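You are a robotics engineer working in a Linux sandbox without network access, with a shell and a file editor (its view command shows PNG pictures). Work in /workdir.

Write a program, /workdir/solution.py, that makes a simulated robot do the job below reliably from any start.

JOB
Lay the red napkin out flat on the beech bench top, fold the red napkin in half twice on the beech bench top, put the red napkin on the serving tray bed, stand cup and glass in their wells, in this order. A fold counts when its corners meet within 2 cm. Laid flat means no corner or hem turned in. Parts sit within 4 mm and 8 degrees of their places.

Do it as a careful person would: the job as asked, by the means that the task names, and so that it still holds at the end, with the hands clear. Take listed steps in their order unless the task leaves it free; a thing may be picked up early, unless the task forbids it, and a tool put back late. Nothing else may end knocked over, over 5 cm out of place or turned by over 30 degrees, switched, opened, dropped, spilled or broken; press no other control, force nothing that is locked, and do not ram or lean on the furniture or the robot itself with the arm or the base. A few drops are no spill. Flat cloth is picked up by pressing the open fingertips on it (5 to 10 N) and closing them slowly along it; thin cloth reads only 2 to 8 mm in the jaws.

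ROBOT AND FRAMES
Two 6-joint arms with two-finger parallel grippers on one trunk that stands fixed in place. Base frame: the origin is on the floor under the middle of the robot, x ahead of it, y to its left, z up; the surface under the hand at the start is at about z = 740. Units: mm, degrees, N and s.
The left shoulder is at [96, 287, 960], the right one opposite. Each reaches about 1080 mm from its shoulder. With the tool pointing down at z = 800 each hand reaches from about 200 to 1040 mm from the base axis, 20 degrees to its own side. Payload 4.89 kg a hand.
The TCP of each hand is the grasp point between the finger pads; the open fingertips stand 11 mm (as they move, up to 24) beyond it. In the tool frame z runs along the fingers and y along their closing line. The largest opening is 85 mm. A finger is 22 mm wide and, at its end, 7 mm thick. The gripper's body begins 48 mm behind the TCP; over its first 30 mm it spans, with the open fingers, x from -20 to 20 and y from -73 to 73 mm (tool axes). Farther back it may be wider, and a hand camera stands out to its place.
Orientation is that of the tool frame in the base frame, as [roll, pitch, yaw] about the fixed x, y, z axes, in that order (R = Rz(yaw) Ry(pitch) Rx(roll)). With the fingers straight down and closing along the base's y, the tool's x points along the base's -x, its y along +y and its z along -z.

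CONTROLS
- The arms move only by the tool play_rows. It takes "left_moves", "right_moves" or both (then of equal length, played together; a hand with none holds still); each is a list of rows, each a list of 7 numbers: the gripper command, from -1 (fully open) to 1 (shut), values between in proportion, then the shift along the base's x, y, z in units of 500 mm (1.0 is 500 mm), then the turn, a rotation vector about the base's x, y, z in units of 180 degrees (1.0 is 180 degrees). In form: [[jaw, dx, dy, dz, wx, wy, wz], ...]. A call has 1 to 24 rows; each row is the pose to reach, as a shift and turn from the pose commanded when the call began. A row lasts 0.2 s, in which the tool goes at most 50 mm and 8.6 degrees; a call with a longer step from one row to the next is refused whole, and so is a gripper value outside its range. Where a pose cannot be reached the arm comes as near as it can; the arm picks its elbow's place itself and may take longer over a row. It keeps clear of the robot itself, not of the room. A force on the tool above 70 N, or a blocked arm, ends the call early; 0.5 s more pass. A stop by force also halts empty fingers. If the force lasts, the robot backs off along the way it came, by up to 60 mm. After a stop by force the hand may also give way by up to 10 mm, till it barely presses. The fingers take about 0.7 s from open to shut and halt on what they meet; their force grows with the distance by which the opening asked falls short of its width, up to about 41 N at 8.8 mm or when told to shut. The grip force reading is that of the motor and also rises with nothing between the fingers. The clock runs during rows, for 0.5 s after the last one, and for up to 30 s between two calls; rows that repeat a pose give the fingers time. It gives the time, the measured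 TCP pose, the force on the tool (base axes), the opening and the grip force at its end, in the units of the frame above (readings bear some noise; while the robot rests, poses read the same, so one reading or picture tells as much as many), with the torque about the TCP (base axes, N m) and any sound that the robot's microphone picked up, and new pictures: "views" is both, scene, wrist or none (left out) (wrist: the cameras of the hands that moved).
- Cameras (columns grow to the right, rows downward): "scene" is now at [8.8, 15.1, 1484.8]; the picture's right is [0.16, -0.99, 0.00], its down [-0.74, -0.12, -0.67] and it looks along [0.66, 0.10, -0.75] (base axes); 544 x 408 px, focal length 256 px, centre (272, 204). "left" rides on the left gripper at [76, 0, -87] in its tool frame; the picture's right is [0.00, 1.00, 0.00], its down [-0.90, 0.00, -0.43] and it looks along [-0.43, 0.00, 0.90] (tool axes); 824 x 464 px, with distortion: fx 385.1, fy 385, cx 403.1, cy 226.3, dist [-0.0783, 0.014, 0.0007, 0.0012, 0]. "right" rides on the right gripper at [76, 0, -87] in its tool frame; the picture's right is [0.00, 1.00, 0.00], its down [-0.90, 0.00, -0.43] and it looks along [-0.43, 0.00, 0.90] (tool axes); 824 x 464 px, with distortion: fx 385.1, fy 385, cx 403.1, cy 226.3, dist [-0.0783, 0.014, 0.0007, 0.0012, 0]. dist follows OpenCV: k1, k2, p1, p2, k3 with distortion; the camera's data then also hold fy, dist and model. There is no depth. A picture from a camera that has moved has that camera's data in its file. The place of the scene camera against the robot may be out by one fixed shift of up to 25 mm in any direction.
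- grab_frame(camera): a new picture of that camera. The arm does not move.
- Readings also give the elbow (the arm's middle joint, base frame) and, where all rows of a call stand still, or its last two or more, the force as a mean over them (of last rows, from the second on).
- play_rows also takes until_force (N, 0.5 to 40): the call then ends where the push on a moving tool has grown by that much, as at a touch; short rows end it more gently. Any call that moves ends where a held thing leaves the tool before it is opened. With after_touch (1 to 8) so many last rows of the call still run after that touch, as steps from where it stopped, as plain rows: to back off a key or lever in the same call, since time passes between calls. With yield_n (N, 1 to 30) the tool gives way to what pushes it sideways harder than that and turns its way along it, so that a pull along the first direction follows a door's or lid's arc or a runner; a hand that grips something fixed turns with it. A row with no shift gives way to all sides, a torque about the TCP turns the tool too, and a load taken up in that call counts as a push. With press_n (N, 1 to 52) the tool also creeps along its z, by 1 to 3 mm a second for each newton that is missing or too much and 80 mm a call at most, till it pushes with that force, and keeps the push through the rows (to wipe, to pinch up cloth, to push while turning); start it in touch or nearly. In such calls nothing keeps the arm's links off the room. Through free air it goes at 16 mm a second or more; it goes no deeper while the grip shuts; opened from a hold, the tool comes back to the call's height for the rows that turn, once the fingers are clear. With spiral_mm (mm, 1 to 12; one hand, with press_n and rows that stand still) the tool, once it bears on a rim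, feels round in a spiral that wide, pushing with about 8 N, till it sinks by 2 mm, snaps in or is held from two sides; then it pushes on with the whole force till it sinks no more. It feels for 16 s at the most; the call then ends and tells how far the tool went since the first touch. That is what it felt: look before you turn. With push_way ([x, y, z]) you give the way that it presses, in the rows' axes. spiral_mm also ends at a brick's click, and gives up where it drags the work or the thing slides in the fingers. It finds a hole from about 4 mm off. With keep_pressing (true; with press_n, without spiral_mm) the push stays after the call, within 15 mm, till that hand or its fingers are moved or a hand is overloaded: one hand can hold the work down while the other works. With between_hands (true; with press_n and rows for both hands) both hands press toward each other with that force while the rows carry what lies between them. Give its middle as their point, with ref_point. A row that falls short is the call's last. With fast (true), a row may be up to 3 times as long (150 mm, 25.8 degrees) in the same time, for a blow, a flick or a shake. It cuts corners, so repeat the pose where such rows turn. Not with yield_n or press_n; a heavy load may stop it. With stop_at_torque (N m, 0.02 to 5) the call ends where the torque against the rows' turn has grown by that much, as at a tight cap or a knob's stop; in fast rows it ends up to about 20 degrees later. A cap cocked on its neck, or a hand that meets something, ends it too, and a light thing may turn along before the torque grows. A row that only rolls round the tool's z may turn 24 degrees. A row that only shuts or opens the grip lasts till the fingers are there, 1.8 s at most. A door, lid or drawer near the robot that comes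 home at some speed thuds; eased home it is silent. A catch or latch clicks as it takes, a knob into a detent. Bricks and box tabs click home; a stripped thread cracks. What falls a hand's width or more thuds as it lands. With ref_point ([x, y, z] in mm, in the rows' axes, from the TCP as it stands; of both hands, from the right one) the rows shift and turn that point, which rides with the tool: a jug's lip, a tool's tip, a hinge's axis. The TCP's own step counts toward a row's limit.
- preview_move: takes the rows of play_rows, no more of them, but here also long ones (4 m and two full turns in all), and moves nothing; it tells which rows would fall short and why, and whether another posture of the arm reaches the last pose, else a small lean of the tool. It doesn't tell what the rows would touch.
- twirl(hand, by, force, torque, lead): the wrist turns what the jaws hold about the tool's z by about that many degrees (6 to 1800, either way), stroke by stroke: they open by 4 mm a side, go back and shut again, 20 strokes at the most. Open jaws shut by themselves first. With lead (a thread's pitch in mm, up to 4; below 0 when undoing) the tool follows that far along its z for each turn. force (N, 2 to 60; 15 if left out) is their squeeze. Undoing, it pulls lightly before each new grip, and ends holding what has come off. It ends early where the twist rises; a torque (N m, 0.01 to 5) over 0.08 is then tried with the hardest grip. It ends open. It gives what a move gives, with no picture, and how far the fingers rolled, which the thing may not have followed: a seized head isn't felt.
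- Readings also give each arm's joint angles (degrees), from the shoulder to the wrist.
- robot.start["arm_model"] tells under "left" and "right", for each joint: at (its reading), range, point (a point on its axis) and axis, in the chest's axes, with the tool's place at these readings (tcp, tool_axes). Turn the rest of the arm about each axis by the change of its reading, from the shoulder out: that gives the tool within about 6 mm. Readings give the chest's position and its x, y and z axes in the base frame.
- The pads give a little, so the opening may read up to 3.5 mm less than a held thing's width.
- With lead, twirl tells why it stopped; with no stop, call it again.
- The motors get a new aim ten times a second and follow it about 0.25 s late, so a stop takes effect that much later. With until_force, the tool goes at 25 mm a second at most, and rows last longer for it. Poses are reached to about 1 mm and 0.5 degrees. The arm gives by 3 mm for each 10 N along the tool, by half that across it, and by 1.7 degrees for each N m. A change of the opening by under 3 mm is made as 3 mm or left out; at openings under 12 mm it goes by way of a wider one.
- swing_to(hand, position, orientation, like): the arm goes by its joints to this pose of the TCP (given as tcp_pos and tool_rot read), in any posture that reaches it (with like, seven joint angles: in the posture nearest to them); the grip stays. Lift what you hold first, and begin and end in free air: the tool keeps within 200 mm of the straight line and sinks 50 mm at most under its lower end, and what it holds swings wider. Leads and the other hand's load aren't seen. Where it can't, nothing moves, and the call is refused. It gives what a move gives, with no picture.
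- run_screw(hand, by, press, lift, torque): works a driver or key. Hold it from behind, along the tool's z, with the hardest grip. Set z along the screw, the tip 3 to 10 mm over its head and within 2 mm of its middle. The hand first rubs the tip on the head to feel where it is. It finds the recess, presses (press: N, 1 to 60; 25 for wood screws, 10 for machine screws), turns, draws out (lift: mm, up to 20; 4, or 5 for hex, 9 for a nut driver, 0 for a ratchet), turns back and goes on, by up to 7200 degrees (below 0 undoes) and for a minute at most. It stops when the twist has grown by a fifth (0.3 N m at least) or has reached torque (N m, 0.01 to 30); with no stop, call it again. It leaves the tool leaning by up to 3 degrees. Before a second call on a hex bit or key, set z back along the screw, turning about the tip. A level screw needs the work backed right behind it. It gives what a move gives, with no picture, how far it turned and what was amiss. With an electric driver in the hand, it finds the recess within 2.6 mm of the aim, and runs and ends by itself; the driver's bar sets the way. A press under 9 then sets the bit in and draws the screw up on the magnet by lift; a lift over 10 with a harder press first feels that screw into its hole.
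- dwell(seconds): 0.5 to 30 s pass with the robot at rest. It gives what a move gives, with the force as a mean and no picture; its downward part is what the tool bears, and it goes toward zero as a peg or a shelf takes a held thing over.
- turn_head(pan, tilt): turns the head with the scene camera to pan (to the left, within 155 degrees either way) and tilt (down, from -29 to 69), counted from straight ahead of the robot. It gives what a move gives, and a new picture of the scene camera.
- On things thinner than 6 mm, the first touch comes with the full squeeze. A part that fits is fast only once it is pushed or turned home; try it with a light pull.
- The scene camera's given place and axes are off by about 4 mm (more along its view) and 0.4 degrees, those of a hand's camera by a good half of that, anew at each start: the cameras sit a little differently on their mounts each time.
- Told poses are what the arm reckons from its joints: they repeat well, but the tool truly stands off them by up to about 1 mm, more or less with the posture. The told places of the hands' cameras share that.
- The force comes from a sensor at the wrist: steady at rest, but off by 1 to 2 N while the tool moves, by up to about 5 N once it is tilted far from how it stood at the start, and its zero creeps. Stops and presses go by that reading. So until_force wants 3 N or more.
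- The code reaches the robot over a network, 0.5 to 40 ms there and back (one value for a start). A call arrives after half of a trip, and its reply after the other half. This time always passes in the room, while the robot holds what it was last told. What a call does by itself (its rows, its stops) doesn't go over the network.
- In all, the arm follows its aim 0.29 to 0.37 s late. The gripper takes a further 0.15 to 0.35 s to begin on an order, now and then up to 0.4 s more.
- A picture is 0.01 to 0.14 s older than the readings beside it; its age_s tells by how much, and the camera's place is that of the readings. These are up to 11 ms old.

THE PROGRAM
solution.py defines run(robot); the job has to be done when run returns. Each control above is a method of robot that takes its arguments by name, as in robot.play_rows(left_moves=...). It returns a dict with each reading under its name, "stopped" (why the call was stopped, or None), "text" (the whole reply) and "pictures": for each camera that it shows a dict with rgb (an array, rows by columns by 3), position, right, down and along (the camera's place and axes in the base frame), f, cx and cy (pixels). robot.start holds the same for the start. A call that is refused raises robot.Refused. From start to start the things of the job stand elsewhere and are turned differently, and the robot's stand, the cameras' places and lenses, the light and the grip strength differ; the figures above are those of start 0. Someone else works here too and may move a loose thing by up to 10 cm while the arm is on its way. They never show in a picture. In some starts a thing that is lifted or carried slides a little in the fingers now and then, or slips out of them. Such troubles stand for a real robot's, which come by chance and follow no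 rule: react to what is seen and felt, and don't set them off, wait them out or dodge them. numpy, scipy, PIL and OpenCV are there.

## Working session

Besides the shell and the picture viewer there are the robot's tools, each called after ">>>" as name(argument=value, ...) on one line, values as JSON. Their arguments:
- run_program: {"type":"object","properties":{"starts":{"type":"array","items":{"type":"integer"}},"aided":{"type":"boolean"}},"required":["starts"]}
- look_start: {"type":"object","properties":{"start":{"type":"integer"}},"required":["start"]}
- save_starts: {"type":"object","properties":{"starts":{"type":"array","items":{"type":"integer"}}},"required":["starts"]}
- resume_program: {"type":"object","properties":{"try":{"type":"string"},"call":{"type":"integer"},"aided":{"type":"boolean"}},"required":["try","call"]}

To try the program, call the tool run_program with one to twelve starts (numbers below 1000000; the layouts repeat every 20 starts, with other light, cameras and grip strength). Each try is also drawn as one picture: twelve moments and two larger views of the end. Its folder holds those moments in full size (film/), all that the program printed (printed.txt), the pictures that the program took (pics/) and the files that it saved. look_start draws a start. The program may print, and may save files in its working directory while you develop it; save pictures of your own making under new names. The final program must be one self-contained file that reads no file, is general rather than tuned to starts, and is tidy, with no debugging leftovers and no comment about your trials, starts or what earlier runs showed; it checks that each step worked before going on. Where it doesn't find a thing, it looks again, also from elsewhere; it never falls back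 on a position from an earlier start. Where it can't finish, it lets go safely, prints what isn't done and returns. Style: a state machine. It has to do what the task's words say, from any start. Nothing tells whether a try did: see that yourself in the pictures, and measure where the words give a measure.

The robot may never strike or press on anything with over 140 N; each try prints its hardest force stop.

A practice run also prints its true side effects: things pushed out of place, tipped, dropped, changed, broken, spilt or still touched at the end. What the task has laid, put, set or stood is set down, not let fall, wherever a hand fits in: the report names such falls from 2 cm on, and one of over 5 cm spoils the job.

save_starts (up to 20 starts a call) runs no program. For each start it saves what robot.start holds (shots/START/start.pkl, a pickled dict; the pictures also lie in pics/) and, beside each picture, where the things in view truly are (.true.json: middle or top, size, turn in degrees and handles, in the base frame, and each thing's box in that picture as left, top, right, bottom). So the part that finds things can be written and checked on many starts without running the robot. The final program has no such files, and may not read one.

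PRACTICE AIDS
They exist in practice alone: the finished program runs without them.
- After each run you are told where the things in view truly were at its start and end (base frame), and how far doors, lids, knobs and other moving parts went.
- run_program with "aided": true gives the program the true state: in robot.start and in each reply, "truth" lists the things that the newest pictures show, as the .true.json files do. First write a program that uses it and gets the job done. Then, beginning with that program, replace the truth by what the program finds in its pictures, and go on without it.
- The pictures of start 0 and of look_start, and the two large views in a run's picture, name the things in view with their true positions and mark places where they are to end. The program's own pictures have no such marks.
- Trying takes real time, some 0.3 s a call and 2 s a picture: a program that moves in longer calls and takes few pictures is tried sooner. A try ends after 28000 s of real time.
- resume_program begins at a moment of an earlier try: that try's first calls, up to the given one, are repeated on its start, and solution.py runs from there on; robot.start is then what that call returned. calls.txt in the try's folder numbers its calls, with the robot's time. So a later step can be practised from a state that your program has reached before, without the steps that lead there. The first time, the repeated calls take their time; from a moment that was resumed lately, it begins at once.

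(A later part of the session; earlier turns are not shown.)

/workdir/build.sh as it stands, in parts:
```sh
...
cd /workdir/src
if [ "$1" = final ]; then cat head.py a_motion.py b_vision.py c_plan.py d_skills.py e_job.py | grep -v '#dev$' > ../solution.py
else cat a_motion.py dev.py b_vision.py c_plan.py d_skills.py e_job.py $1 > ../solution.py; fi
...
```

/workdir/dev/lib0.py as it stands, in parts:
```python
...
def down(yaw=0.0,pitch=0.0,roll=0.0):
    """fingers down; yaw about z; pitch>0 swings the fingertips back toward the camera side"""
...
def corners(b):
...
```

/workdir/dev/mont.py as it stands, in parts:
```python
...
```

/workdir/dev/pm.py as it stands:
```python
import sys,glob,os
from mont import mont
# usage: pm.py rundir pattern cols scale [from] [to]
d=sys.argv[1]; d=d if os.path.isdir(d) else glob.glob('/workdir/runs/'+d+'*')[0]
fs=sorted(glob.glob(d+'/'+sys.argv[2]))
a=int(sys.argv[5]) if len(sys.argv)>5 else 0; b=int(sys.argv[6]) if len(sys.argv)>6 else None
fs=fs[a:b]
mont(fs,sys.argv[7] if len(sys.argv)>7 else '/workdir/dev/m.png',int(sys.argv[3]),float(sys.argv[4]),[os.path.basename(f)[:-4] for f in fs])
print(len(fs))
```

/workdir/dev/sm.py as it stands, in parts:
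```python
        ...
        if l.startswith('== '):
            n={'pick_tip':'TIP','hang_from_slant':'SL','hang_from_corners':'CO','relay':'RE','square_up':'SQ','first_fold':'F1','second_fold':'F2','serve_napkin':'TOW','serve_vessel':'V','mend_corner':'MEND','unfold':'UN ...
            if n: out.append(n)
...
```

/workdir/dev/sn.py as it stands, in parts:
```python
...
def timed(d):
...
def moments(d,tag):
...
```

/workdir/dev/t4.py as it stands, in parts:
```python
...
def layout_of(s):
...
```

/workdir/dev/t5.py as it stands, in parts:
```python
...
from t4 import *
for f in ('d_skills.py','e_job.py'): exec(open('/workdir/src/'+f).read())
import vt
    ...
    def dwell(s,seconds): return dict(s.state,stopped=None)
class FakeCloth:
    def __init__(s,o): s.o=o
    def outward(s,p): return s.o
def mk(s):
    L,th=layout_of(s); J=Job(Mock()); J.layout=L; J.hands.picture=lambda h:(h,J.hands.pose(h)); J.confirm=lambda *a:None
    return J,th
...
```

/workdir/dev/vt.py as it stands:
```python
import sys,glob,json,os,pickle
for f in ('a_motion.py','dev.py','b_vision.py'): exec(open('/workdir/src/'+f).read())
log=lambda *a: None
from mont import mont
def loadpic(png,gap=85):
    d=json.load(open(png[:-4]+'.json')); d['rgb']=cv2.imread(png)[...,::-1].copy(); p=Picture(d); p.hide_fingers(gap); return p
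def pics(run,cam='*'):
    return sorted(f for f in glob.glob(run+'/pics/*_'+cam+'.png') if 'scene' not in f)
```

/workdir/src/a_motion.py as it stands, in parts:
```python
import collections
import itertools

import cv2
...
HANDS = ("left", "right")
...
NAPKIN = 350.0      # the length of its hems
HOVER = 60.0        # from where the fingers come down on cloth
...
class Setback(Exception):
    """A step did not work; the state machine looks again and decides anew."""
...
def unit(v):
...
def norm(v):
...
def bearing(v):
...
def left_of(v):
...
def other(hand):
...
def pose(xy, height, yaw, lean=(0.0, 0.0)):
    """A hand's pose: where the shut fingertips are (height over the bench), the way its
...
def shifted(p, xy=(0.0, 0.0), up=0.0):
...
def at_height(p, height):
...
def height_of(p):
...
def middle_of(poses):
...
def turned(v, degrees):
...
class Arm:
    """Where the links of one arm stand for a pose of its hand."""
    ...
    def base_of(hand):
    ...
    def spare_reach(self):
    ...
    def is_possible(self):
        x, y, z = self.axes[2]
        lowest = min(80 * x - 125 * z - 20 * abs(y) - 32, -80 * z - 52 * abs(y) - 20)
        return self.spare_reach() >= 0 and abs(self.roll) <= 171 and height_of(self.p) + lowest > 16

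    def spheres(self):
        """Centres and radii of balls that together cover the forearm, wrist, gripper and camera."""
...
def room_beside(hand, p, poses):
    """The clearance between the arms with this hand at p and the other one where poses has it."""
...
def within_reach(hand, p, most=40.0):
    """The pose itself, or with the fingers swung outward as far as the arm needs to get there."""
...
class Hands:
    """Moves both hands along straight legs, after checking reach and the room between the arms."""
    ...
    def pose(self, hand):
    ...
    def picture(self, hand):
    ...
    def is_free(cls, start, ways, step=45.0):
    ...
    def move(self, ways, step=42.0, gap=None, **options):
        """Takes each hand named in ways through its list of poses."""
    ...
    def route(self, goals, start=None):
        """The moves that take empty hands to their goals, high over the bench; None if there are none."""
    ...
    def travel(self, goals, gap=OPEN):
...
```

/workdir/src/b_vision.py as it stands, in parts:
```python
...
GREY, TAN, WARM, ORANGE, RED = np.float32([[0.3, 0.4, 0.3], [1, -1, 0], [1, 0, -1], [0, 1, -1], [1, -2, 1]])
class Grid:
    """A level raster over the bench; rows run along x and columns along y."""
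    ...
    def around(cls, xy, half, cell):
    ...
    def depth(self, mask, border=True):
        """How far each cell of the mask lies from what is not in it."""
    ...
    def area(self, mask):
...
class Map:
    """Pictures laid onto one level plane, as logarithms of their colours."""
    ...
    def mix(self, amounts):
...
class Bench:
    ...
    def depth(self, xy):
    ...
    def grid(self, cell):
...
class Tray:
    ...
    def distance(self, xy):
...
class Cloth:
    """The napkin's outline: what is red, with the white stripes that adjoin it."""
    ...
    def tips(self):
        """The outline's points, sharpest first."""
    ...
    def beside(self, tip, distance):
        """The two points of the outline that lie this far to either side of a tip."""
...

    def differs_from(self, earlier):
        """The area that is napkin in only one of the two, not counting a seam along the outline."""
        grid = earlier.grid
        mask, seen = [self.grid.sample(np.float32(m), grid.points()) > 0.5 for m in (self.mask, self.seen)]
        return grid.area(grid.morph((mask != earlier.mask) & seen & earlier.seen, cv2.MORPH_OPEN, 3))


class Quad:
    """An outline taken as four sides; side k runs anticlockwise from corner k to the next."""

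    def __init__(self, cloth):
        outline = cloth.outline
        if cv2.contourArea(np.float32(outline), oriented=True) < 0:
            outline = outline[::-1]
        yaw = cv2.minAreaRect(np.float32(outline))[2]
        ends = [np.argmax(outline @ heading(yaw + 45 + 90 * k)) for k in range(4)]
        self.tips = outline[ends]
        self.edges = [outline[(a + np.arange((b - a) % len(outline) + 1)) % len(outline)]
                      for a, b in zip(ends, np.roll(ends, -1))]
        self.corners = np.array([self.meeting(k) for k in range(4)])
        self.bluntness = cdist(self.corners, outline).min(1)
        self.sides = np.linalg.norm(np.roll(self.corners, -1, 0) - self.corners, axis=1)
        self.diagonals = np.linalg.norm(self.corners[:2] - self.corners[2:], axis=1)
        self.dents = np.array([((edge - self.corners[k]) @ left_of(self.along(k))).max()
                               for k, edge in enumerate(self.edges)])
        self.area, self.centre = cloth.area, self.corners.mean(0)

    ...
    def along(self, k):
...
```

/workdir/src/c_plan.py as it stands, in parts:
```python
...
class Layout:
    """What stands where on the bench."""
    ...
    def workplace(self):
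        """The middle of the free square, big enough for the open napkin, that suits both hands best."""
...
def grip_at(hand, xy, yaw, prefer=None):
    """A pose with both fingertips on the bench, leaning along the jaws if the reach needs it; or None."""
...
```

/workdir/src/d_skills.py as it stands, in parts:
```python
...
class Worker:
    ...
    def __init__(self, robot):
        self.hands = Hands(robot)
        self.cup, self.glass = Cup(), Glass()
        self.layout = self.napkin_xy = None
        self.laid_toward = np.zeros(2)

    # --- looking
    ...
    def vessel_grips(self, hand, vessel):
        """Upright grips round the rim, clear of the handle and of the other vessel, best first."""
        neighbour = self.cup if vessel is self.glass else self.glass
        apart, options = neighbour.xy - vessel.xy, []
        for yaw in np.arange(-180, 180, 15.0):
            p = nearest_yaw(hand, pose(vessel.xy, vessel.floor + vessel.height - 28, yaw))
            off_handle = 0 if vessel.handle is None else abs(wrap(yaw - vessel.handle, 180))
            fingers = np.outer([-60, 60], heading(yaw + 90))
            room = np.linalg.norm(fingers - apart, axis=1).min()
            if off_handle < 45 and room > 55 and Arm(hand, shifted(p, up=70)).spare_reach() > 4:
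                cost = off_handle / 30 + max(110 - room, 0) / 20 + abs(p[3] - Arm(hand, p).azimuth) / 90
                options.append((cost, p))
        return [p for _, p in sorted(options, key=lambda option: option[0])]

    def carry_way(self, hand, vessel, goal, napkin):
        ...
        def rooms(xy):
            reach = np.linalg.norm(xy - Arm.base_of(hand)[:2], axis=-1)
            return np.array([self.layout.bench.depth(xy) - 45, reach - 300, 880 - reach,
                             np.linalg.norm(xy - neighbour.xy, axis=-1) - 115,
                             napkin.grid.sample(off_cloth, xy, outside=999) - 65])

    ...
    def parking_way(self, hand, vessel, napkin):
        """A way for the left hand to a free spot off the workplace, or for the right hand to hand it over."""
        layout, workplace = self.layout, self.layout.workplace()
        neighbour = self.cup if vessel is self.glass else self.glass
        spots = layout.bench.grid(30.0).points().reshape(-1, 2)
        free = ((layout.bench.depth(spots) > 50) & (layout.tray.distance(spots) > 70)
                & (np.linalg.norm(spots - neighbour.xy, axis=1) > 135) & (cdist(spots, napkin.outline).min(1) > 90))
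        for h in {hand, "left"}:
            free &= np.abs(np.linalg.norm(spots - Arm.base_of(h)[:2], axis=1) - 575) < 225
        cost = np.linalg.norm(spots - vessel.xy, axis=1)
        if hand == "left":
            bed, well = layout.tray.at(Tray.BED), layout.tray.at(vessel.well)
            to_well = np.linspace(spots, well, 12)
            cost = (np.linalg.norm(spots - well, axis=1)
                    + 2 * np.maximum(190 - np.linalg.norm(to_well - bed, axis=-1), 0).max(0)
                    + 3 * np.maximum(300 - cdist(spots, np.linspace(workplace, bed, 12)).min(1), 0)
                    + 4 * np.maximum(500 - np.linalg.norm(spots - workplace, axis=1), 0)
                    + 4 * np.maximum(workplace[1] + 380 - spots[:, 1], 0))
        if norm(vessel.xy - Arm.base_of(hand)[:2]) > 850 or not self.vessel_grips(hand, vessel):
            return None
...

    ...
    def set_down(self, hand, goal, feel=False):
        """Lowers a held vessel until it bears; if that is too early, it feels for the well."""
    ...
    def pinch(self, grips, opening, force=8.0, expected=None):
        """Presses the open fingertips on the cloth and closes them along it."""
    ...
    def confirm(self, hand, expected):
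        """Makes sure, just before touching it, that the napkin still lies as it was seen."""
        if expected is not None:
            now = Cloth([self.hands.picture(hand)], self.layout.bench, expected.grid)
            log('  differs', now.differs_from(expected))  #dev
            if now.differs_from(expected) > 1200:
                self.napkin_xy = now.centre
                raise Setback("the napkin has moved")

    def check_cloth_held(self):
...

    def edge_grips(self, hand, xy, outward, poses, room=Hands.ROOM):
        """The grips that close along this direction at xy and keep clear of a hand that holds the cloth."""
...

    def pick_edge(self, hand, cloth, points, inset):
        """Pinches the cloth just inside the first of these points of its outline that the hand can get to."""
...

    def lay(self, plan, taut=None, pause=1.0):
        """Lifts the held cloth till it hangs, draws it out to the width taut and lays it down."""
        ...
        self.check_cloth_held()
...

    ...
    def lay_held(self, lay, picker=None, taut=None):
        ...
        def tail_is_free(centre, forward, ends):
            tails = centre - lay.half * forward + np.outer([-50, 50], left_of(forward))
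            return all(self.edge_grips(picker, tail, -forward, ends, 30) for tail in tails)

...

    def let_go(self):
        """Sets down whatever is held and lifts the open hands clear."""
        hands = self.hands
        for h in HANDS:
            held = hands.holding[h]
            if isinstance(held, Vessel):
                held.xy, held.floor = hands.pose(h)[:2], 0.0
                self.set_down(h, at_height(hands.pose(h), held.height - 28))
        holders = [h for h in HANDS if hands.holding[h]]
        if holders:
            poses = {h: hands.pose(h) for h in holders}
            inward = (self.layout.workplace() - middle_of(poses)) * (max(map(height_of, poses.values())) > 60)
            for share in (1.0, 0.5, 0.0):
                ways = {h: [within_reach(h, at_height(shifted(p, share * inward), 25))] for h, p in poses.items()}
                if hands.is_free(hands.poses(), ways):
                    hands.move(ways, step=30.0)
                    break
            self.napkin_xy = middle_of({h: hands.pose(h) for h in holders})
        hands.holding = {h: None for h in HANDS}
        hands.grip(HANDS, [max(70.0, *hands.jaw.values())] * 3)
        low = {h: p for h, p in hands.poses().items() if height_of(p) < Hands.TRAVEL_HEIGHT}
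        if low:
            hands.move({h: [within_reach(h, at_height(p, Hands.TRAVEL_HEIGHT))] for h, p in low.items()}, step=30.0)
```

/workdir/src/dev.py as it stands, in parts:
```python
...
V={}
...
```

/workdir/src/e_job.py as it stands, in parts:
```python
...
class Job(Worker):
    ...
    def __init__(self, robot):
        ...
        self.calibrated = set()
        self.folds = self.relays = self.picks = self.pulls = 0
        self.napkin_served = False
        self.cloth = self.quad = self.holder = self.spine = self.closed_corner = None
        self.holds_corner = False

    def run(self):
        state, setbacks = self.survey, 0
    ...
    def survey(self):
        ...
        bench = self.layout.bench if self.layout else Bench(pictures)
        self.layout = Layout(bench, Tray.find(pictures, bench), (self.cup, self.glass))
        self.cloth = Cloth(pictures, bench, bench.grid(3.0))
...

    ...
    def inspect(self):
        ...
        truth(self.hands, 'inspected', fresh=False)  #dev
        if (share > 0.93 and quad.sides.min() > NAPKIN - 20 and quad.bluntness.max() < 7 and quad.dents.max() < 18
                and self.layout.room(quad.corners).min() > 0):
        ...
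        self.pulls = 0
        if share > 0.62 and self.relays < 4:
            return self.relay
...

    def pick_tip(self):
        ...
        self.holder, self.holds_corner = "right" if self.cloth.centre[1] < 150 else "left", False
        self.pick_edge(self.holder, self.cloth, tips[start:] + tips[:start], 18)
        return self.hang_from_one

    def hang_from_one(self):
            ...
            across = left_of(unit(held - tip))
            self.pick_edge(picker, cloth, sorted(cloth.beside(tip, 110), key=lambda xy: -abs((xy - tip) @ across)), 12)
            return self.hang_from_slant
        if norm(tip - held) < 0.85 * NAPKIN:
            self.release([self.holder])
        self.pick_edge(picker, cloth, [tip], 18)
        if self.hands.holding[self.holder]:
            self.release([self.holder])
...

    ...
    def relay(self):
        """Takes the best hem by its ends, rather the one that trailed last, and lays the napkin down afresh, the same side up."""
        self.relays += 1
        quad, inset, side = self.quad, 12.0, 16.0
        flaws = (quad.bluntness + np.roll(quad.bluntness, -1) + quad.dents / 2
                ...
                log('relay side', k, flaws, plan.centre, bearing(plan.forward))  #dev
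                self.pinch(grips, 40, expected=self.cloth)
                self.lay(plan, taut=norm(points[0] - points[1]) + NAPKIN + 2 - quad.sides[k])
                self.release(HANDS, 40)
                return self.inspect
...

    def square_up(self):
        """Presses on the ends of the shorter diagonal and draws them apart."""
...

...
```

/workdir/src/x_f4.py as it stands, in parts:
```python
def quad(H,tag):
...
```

```bash
cd /workdir/dev; python3 pm.py 052 'c_*.png' 5 0.75
```

```text
5
```

View /workdir/dev/m.png

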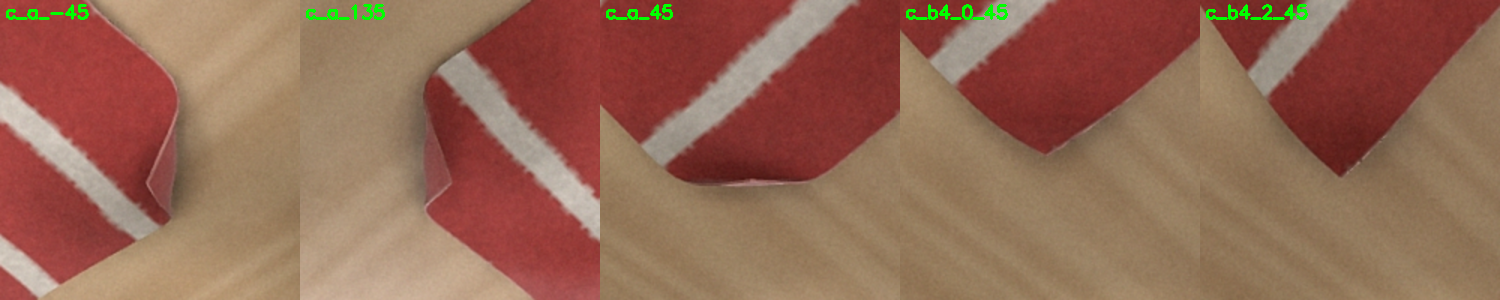

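```bash
cd /workdir/src; python3 - <<'E'
def sub(f,a,b):
    s=open(f).read(); assert s.count(a)==1,(f,a,s.count(a)); open(f,'w').write(s.replace(a,b))
s=open('b_vision.py').read()
a=s.index('    def differs_from'); b=s.index('class Quad')
s=s[:a]+'''    def has_moved_in(self, picture):
        """Whether this picture's red matches the napkin's clearly better some way off than in place."""
        view = Map([picture], self.grid, 2.0)
        seen = view.seen & self.on_bench
        now = np.float32(np.where(view.mix(RED) > 0.45, 1, -1) * seen)
        reach = int(110 / self.grid.cell)
        before = np.pad(np.float32(np.where(self.red & self.mask, 1, -1)), reach, constant_values=-1)
        agreement = cv2.matchTemplate(before, now, cv2.TM_CCORR) * self.grid.cell ** 2 / 2
        near = int(6 / self.grid.cell)
        in_place = agreement[reach - near:reach + near + 1, reach - near:reach + near + 1].max()
        log('  gain', round(agreement.max() - in_place), 'wrong', round(self.grid.area(seen) / 2 - in_place))  #dev
        return agreement.max() - in_place > 900


'''+s[b:]
open('b_vision.py','w').write(s)
sub('d_skills.py','''        if expected is not None:
            now = Cloth([self.hands.picture(hand)], self.layout.bench, expected.grid)
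            log('  differs', now.differs_from(expected))  #dev
            if now.differs_from(expected) > 1200:
                self.napkin_xy = now.centre
                raise Setback("the napkin has moved")
''','''        self.doubted = expected is not None and not self.doubted and expected.has_moved_in(self.hands.picture(hand))
        if self.doubted:
            raise Setback("the napkin has moved")
''')
sub('d_skills.py','''        self.laid_toward = np.zeros(2)
''','''        self.laid_toward, self.doubted = np.zeros(2), False
''')
E
cd ../dev; python3 - <<'E'
from sn import *
import t4
G=[]
def log(*a): G.append(a)
import vt; vt.log=log
for s in (0,2,3,4,5,7,8,12,15,17):
    d=f'/workdir/runs/051_start{s}'; T=timed(d); L,_=t4.layout_of(s); out=[]
    lines=open(d+'/log.txt').read().split('\n')
    for t0,t1,oc in (moments(d,'inspected')+moments(d,'FOLD1')):
        i=[k for k,l in enumerate(lines) if l.startswith('T ') and f' t {t1} ' in l][0]
        if not any('differs' in l for l in lines[i:i+5]): continue
        P=[loadpic(f) for t,f in T if t0<t<=t1+0.05 and 'scene' not in f]; nx=[f for t,f in T if t>t1+0.05 and 'scene' not in f][0]
        c=Cloth(P,L.bench,Grid.around(oc[:,:2].mean(0),280,1.5)); p=loadpic(nx,40); c.has_moved_in(p); r=[G[-1][1]]
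        for sh in ([20,0,0],[0,20,0]):
            p.origin=p.origin+sh; c.has_moved_in(p); r.append(G[-1][1]); p.origin=p.origin-sh
        out.append(r)
    print(s,out)
E
```

```text
0 [[0, 2095, 13831], [0, 2099, 14306], [0, 11662, 26453], [0, 11783, 27423]]
2 [[0, 3226, 12674], [0, 2707, 16542], [0, 2738, 13730]]
3 [[0, 2806, 11016], [0, 2860, 19258], [1177, 1240, 6199], [0, 4036, 18900], [0, 3107, 21146], [0, 3053, 22068], [0, 2948, 22023], [0, 3310, 21375], [0, 3082, 21789]]
4 [[0, 3690, 12598], [0, 2239, 17444], [0, 2372, 16875], [0, 2372, 16708], [0, 16517, 2326]]
5 [[0, 2448, 12922], [0, 2297, 15113], [0, 4795, 34178], [0, 1359, 6626]]
7 [[0, 14717, 2288], [0, 22691, 1665], [0, 1152, 16765], [0, 1042, 16693], [0, 3773, 18194], [0, 2977, 19138]]
8 [[0, 1168, 11704], [209, 3537, 14882], [230, 3679, 14960], [0, 2354, 35129]]
12 [[0, 8773, 35800], [0, 3373, 17194], [0, 2452, 36644], [0, 3296, 17737], [0, 3287, 8458], [0, 15005, 2668]]
15 [[0, 6840, 32162], [0, 2372, 12771], [0, 2655, 12769], [0, 2657, 12676], [0, 28892, 3643]]
17 [[0, 2518, 12546], [0, 3062, 32717], [0, 2549, 13648]]
```

```bash
cd /workdir/src; cat > /workdir/dev/ed.py <<'E'
import os
os.chdir('/workdir/src')
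def sub(f,a,b):
    s=open(f).read(); assert s.count(a)==1,(f,a,s.count(a)); open(f,'w').write(s.replace(a,b))
def cut(f,a,b,new):
    s=open(f).read(); i=s.index(a); j=s.index(b,i) if b else len(s); open(f,'w').write(s[:i]+new+s[j:])
E
cd /workdir/dev; python3 - <<'E'
from ed import *
sub('b_vision.py','in_place > 900','in_place > 1500')
sub('b_vision.py','''        self.dents = np.array([((edge - self.corners[k]) @ left_of(self.along(k))).max()
                               for k, edge in enumerate(self.edges)])
''','''        middles = [edge[len(edge) // 7:len(edge) - len(edge) // 7] for edge in self.edges]
        self.dents = np.array([((edge - self.corners[k]) @ left_of(self.along(k))).max()
                               for k, edge in enumerate(middles)])
''')
sub('a_motion.py','''242.0

''','''242.0
    SILL_Z, SILL_DEPTH = 960.0, 65.0
    walls = np.array([np.inf, np.inf])      # behind the bench and to its left, once it has been seen

''')
sub('a_motion.py','''        return self.spare_reach() >= 0 and abs(self.roll) <= 171 and height_of(self.p) + lowest > 16
''','''        return (self.spare_reach() >= 0 and abs(self.roll) <= 171 and height_of(self.p) + lowest > 16
                and self.clears_walls())

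    def clears_walls(self):
        if np.all(self.wrist[:2] < self.walls - 330):
            return True
        centres, radii = self.spheres()
        room = self.walls - centres[:, :2] - radii[:, None]
        room[np.abs(centres[:, 2] - self.SILL_Z) < radii + 45, 1] -= self.SILL_DEPTH
        return room.min() > 15
''')
sub('e_job.py','''        self.layout = Layout(bench,''','''        Arm.walls = bench.high
        self.layout = Layout(bench,''')
sub('d_skills.py','''            if off_handle < 45 and room > 55 and Arm(hand, shifted(p, up=70)).spare_reach() > 4:''',
'''            arms = [Arm(hand, at_height(p, z)) for z in (height_of(p), Hands.TRAVEL_HEIGHT)]
            if off_handle < 45 and room > 55 and arms[1].spare_reach() > 4 and all(a.is_possible() for a in arms):''')
sub('d_skills.py','''            return np.array([self.layout.bench.depth(xy) - 45, reach - 300, 880 - reach,
''','''            return np.array([np.minimum(self.layout.bench.depth(xy) - 45, Arm.walls[1] - 195 - xy[..., 1]),
                             reach - 300, 880 - reach,
''')
sub('d_skills.py','''        free = ((layout.bench.depth(spots) > 50) & (layout.tray.distance(spots) > 70)
''','''        free = ((layout.bench.depth(spots) > 50) & (spots[:, 1] < Arm.walls[1] - 195) & (layout.tray.distance(spots) > 70)
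''')
cut('d_skills.py','    def edge_grips','    def lay(self','''    def edge_grips(self, hand, xy, closing, poses, room=Hands.ROOM):
        """The grips that close along this direction at xy and keep clear of a hand that holds the cloth."""
        grips = [grip_at(hand, xy, bearing(closing) + turn) for turn in (90, -90)]
        grips = [p for p in grips if p is not None and (other(hand) not in poses or all(
            room_beside(hand, at_height(p, z), poses) > room for z in (0, Hands.TRAVEL_HEIGHT)))]
        return sorted(grips, key=lambda p: abs(p[3] - Arm(hand, p).azimuth) + 5 * norm(p[4:]))

    def pick(self, hand, places, opening):
        """Pinches the cloth at the first of these places, each with its closing direction, that the hand gets to."""
        holders = {h: p for h, p in self.hands.poses().items() if self.hands.holding[h]}
        for (xy, closing), twist in itertools.product(places, (0, 20, -20)):
            for grip in self.edge_grips(hand, xy, turned(closing, twist), holders):
                if self.hands.route({hand: at_height(grip, HOVER)}) is not None:
                    return self.pinch({hand: grip}, opening)
        raise Setback("no edge of the napkin is within reach")

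    def pick_tip_of(self, hand, cloth, tips):
        """Pinches a ridge that runs into a tip: a crease across a corner would keep it turned in."""
        places = []
        for tip in tips:
            hems = [unit(xy - tip) for xy in cloth.beside(tip, 45)]
            if V.get('pick') == 'hem' and abs(hems[0] @ hems[1]) < 0.4:  #dev
                a, b = sorted(hems, key=lambda u: -u @ (self.hands.pose(other(hand))[:2] - tip))  #dev
                places.append((tip + 16 * a + 12 * b, left_of(a)))  #dev
            places.append((tip - 18 * cloth.outward(tip), left_of(cloth.outward(tip))))
        self.pick(hand, places, 38)

    def sweep(self, corner, outward):
        """Brushes outward over a corner, just clear of flat cloth, so that what stands up is laid down."""
        for h in sorted(HANDS, key=lambda h: norm(corner - Arm.base_of(h)[:2])):
            for grip in self.edge_grips(h, corner + 12 * outward, outward, {}):
                last = at_height(grip, 4 + 0.2 * norm(grip[4:]))
                first = shifted(last, -62 * outward)
                if self.hands.route({h: at_height(first, HOVER)}) is not None:
                    self.hands.travel({h: at_height(first, HOVER)}, gap=0.0)
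                    self.hands.move({h: [first]}, step=25.0)
                    self.hands.move({h: [last, at_height(last, 30)]}, step=10.0)
                    return

''')
sub('d_skills.py',"self.edge_grips(picker, tail, -forward, ends, 30)","self.edge_grips(picker, tail, left_of(forward), ends, 30)")
cut('d_skills.py','    def let_go',None,'''    def let_go(self):
        """Sets down whatever is held and lifts the open hands clear."""
        hands = self.hands
        for step in [self.put_vessel_down, self.put_cloth_down] * 3:
            with contextlib.suppress(Setback):
                step()
        hands.holding = {h: None for h in HANDS}
        hands.grip(HANDS, [max(70.0, *hands.jaw.values())] * 3)
        low = {h: p for h, p in hands.poses().items() if height_of(p) < Hands.TRAVEL_HEIGHT - 10}
        if low:
            hands.move({h: [within_reach(h, at_height(p, Hands.TRAVEL_HEIGHT))] for h, p in low.items()}, step=30.0)

    def put_vessel_down(self):
        for h, held in self.hands.holding.items():
            if isinstance(held, Vessel):
                held.xy = None
                self.set_down(h, at_height(self.hands.pose(h), held.height - 28))

    def put_cloth_down(self):
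        hands = self.hands
        poses = {h: p for h, p in hands.poses().items() if hands.holding[h] == "napkin" and height_of(p) > 45}
        for share in (1.0, 0.5, 0.0)[:3 * bool(poses)]:
            inward = share * (self.layout.workplace() - middle_of(poses))
            ways = {h: [within_reach(h, at_height(shifted(p, inward), 25))] for h, p in poses.items()}
            if hands.is_free(hands.poses(), ways):
                return hands.move(ways, step=30.0)
''')
sub('a_motion.py','import collections\n','import collections\nimport contextlib\n')
sub('e_job.py',"self.pick_edge(self.holder, self.cloth, tips[start:] + tips[:start], 18)","self.pick_tip_of(self.holder, self.cloth, tips[start:] + tips[:start])")
sub('e_job.py','''            self.pick_edge(picker, cloth, sorted(cloth.beside(tip, 110), key=lambda xy: -abs((xy - tip) @ across)), 12)
''','''            sides = sorted(cloth.beside(tip, 110), key=lambda xy: -abs((xy - tip) @ across))
            self.pick(picker, [(xy - 15 * cloth.outward(xy), cloth.outward(xy)) for xy in sides], 46)
''')
sub('e_job.py','''        self.pick_edge(picker, cloth, [tip], 18)
        if self''','''        self.pick_tip_of(picker, cloth, [tip])
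        if self''')
sub('e_job.py','''        self.pick_edge(picker, cloth, [tip], 18)
        return''','''        self.pick_tip_of(picker, cloth, [tip])
        return''')
cut('e_job.py','        if (share > 0.93','        self.pulls = 0\n        if share','''        spread = (share > 0.93 and quad.sides.min() > NAPKIN - 20 and quad.dents.max() < 18
                  and self.layout.room(quad.corners).min() > 0)
        if spread and quad.bluntness.max() > 5 and not self.swept:
            return self.smooth_corners
        if spread and quad.bluntness.max() < 7:
            self.relays = 0
            if self.pulls < 3 and (np.ptp(quad.diagonals) > 6 or quad.diagonals.min() < 1.4 * NAPKIN):
                return self.square_up
            return self.first_fold
        self.swept = False
''')
sub('e_job.py','if share > 0.62 and','if share > 0.55 and')
sub('e_job.py','''    def square_up(self''','''    def smooth_corners(self):
        self.swept = True
        for corner in self.quad.corners[self.quad.bluntness > 5]:
            self.sweep(corner, unit(corner - self.quad.centre))
        return self.inspect

    def square_up(self''')
sub('e_job.py','self.holds_corner = False\n\n','self.holds_corner = self.swept = False\n\n')
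sub('e_job.py','''        self.relays += 1
''','')
sub('e_job.py','''                self.pinch(grips, 40, expected=self.cloth)
''','''                self.pinch(grips, 40, expected=self.cloth)
                self.relays += 1
''')
E
sed -i "s/'mend_corner':'MEND'/'smooth_corners':'SW'/" sm.py; sed -i 's/^    J.hands.picture.*//; s/J.layout=L; /J.layout=L; Arm.walls=L.bench.high; /' t5.py; sed -i 's/^class FakeCloth:/Job.pick_edge=lambda s,h,c,pts,i: s.pick(h,[(pts[0]-i*c.o,left_of(c.o) if i==18 else c.o)],40)\nclass FakeCloth:/' t5.py; cd ..; ./build.sh; cd dev; (python3 t5.py 8 10 12 14 18 0 | cut -c1-170 > o1.txt & python3 t7.py | cut -c1-170; wait; cat o1.txt)
```

```text
0 l:cup[545, -111]>[785, 695] l:glass[605, -230]>[545, 665] 527/-54 508/36 906/-234 992/216 | 360 455
1 l:cup[431, -229]>[405, 535] l:glass[412, -319]>[615, 565] 446/-63 520/27 - 901/207 | 156 155
2 l:cup[562, -134]>[855, 485] l:glass[570, -237]>[825, 635] - - - - | 155 373
3 l:cup[466, -148]>[445, 465] l:glass[535, -236]>[595, 585] 493/-54 432/36 - 878/216 | 126 138
4 l:cup[558, -46]>[855, 395] l:glass[626, -195]>[495, 695] 689/-107 732/-17 846/-197 - | 188 375
5 l:cup[484, -78]>[445, 465] l:glass[536, -266]>[445, 615] 550/-96 597/84 - 787/174 | 421 441
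6 l:cup[497, -227]>[475, 485] r:glass[579, -336]>[505, -235] l:glass[505, -235]>[745, 545] 501/-99 479/-9 719/-189 678/171 | 197 237
7 l:cup[479, -46]>[845, 515] l:glass[496, -167]>[815, 665] 697/-69 763/21 914/-159 - | 200 449
8 l:cup[436, -255]>[375, 255] r:glass[407, -362]>[405, -285] l:glass[405, -285]>[465, 405] 501/-34 445/56 - - | 119 147
9 l:cup[477, -174]>[845, 415] l:glass[481, -285]>[845, 565] - - - - | 426 390
10 r:cup[671, -220]>[605, -145] l:cup[605, -145]>[725, 485] r:glass[581, -387]>[545, -205] l:glass[545, -205]>[575, 425] 502/-101 491/79 - - | 131 510
11 l:cup[338, -204]>[405, 485] r:glass[443, -357]>[405, -295] l:glass[405, -295]>[555, 545] 524/-102 439/78 - 676/168 | 279 249
12 l:cup[472, -260]>[445, 345] r:glass[538, -422]>[475, -255] l:glass[475, -255]>[535, 495] 678/-47 509/43 - 676/133 | 313 273
13 l:cup[424, -145]>[395, 565] l:glass[453, -289]>[815, 595] 547/-36 500/54 - 975/234 | 400 423
14 l:cup[398, -259]>[425, 465] r:glass[532, -431]>[425, -285] l:glass[425, -285]>[605, 495] 523/-27 449/63 - 661/153 | 201 149
15 l:cup[489, -219]>[845, 475] l:glass[484, -314]>[755, 595] 497/-27 479/63 - 948/243 | 182 465
16 l:cup[593, -150]>[495, 585] l:glass[557, -263]>[645, 645] 529/-54 481/36 943/-234 916/216 | 353 344
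17 l:cup[551, -108]>[825, 645] r:glass[628, -297]>[555, -195] l:glass[555, -195]>[495, 375] 545/-69 511/21 - 892/201 | 418 376
18 l:cup[393, -226]>[845, 305] r:glass[504, -379]>[395, -295] l:glass[395, -295]>[785, 455] 477/-18 478/72 - 961/252 | 156 502
19 l:cup[547, -100]>[555, 645] l:glass[574, -212]>[495, 495] 560/-90 545/0 813/-180 903/180 | 166 448
8 | c[595, -265] d-30 lean0 True v 12 | c[565, -235] d15 lean12 True v 12 | slant c[595, -265] d0 lean0 True v 12 | two c[595, -265] d0 lean0 t 84 cpu 2.7
10 | c[745, -175] d-30 lean0 True v 12 | c[745, -115] d30 lean20 True v 12 | slant c[685, -175] d15 lean0 True v 12 | two c[685, -175] d0 lean0 t 86 cpu 2.7
12 | c[655, -145] d-30 lean0 True v 12 | c[655, -85] d30 lean8 True v 12 | slant c[595, -145] d15 lean0 True v 12 | two c[595, -145] d0 lean0 t 85 cpu 2.4
14 | c[595, -145] d-30 lean0 True v 12 | c[625, -115] d15 lean4 True v 12 | slant c[595, -145] d0 lean0 True v 12 | two c[595, -145] d0 lean0 t 85 cpu 2.4
18 | c[595, -155] d-30 lean0 True v 12 | c[625, -125] d15 lean4 True v 12 | slant c[595, -155] d0 lean0 True v 12 | two c[595, -155] d0 lean0 t 84 cpu 2.4
0 | c[745, -55] d-30 lean4 True v 12 | c[745, -25] d30 lean8 True v 12 | slant c[685, -25] d15 lean0 True v 12 | two c[685, -25] d0 lean0 t 86 cpu 2.5
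```

```bash
cd /workdir; ls; wc -l src/*.py; cat build.sh; ls dev
```

```text
__pycache__
build.sh
dev
pics
runs
shots
solution.py
src
start0
   335 src/a_motion.py
   415 src/b_vision.py
   175 src/c_plan.py
   364 src/d_skills.py
    29 src/dev.py
   334 src/e_job.py
    21 src/x_c1.py
    34 src/x_common.py
    17 src/x_f1.py
    11 src/x_f2.py
     8 src/x_f3.py
    19 src/x_f4.py
     4 src/x_f5.py
    18 src/x_f6.py
    17 src/x_g1.py
    16 src/x_g2.py
    15 src/x_g3.py
    36 src/x_m1.py
    15 src/x_p1.py
    15 src/x_p2.py
    21 src/x_s1.py
    21 src/x_z1.py
  1940 total
#!/bin/sh
cd /workdir/src
if [ "$1" = final ]; then cat head.py a_motion.py b_vision.py c_plan.py d_skills.py e_job.py | grep -v '#dev$' > ../solution.py
else cat a_motion.py dev.py b_vision.py c_plan.py d_skills.py e_job.py $1 > ../solution.py; fi
python3 -m py_compile ../solution.py
e1.py
e10.py
e11.py
e2.py
e3.py
e4.py
e5.py
e6.py
e7.py
e8.py
e9.py
ed.py
geo.py
lib0.py
m.png
m1.png
m2.png
mont.py
nap.png
o1.txt
o2.txt
pm.py
q
q.py
scene0.png
scene1.png
sm.py
sn.py
t1.py
t2.py
t3.py
t4.py
t5.py
t6.py
t7.py
vt.py
```

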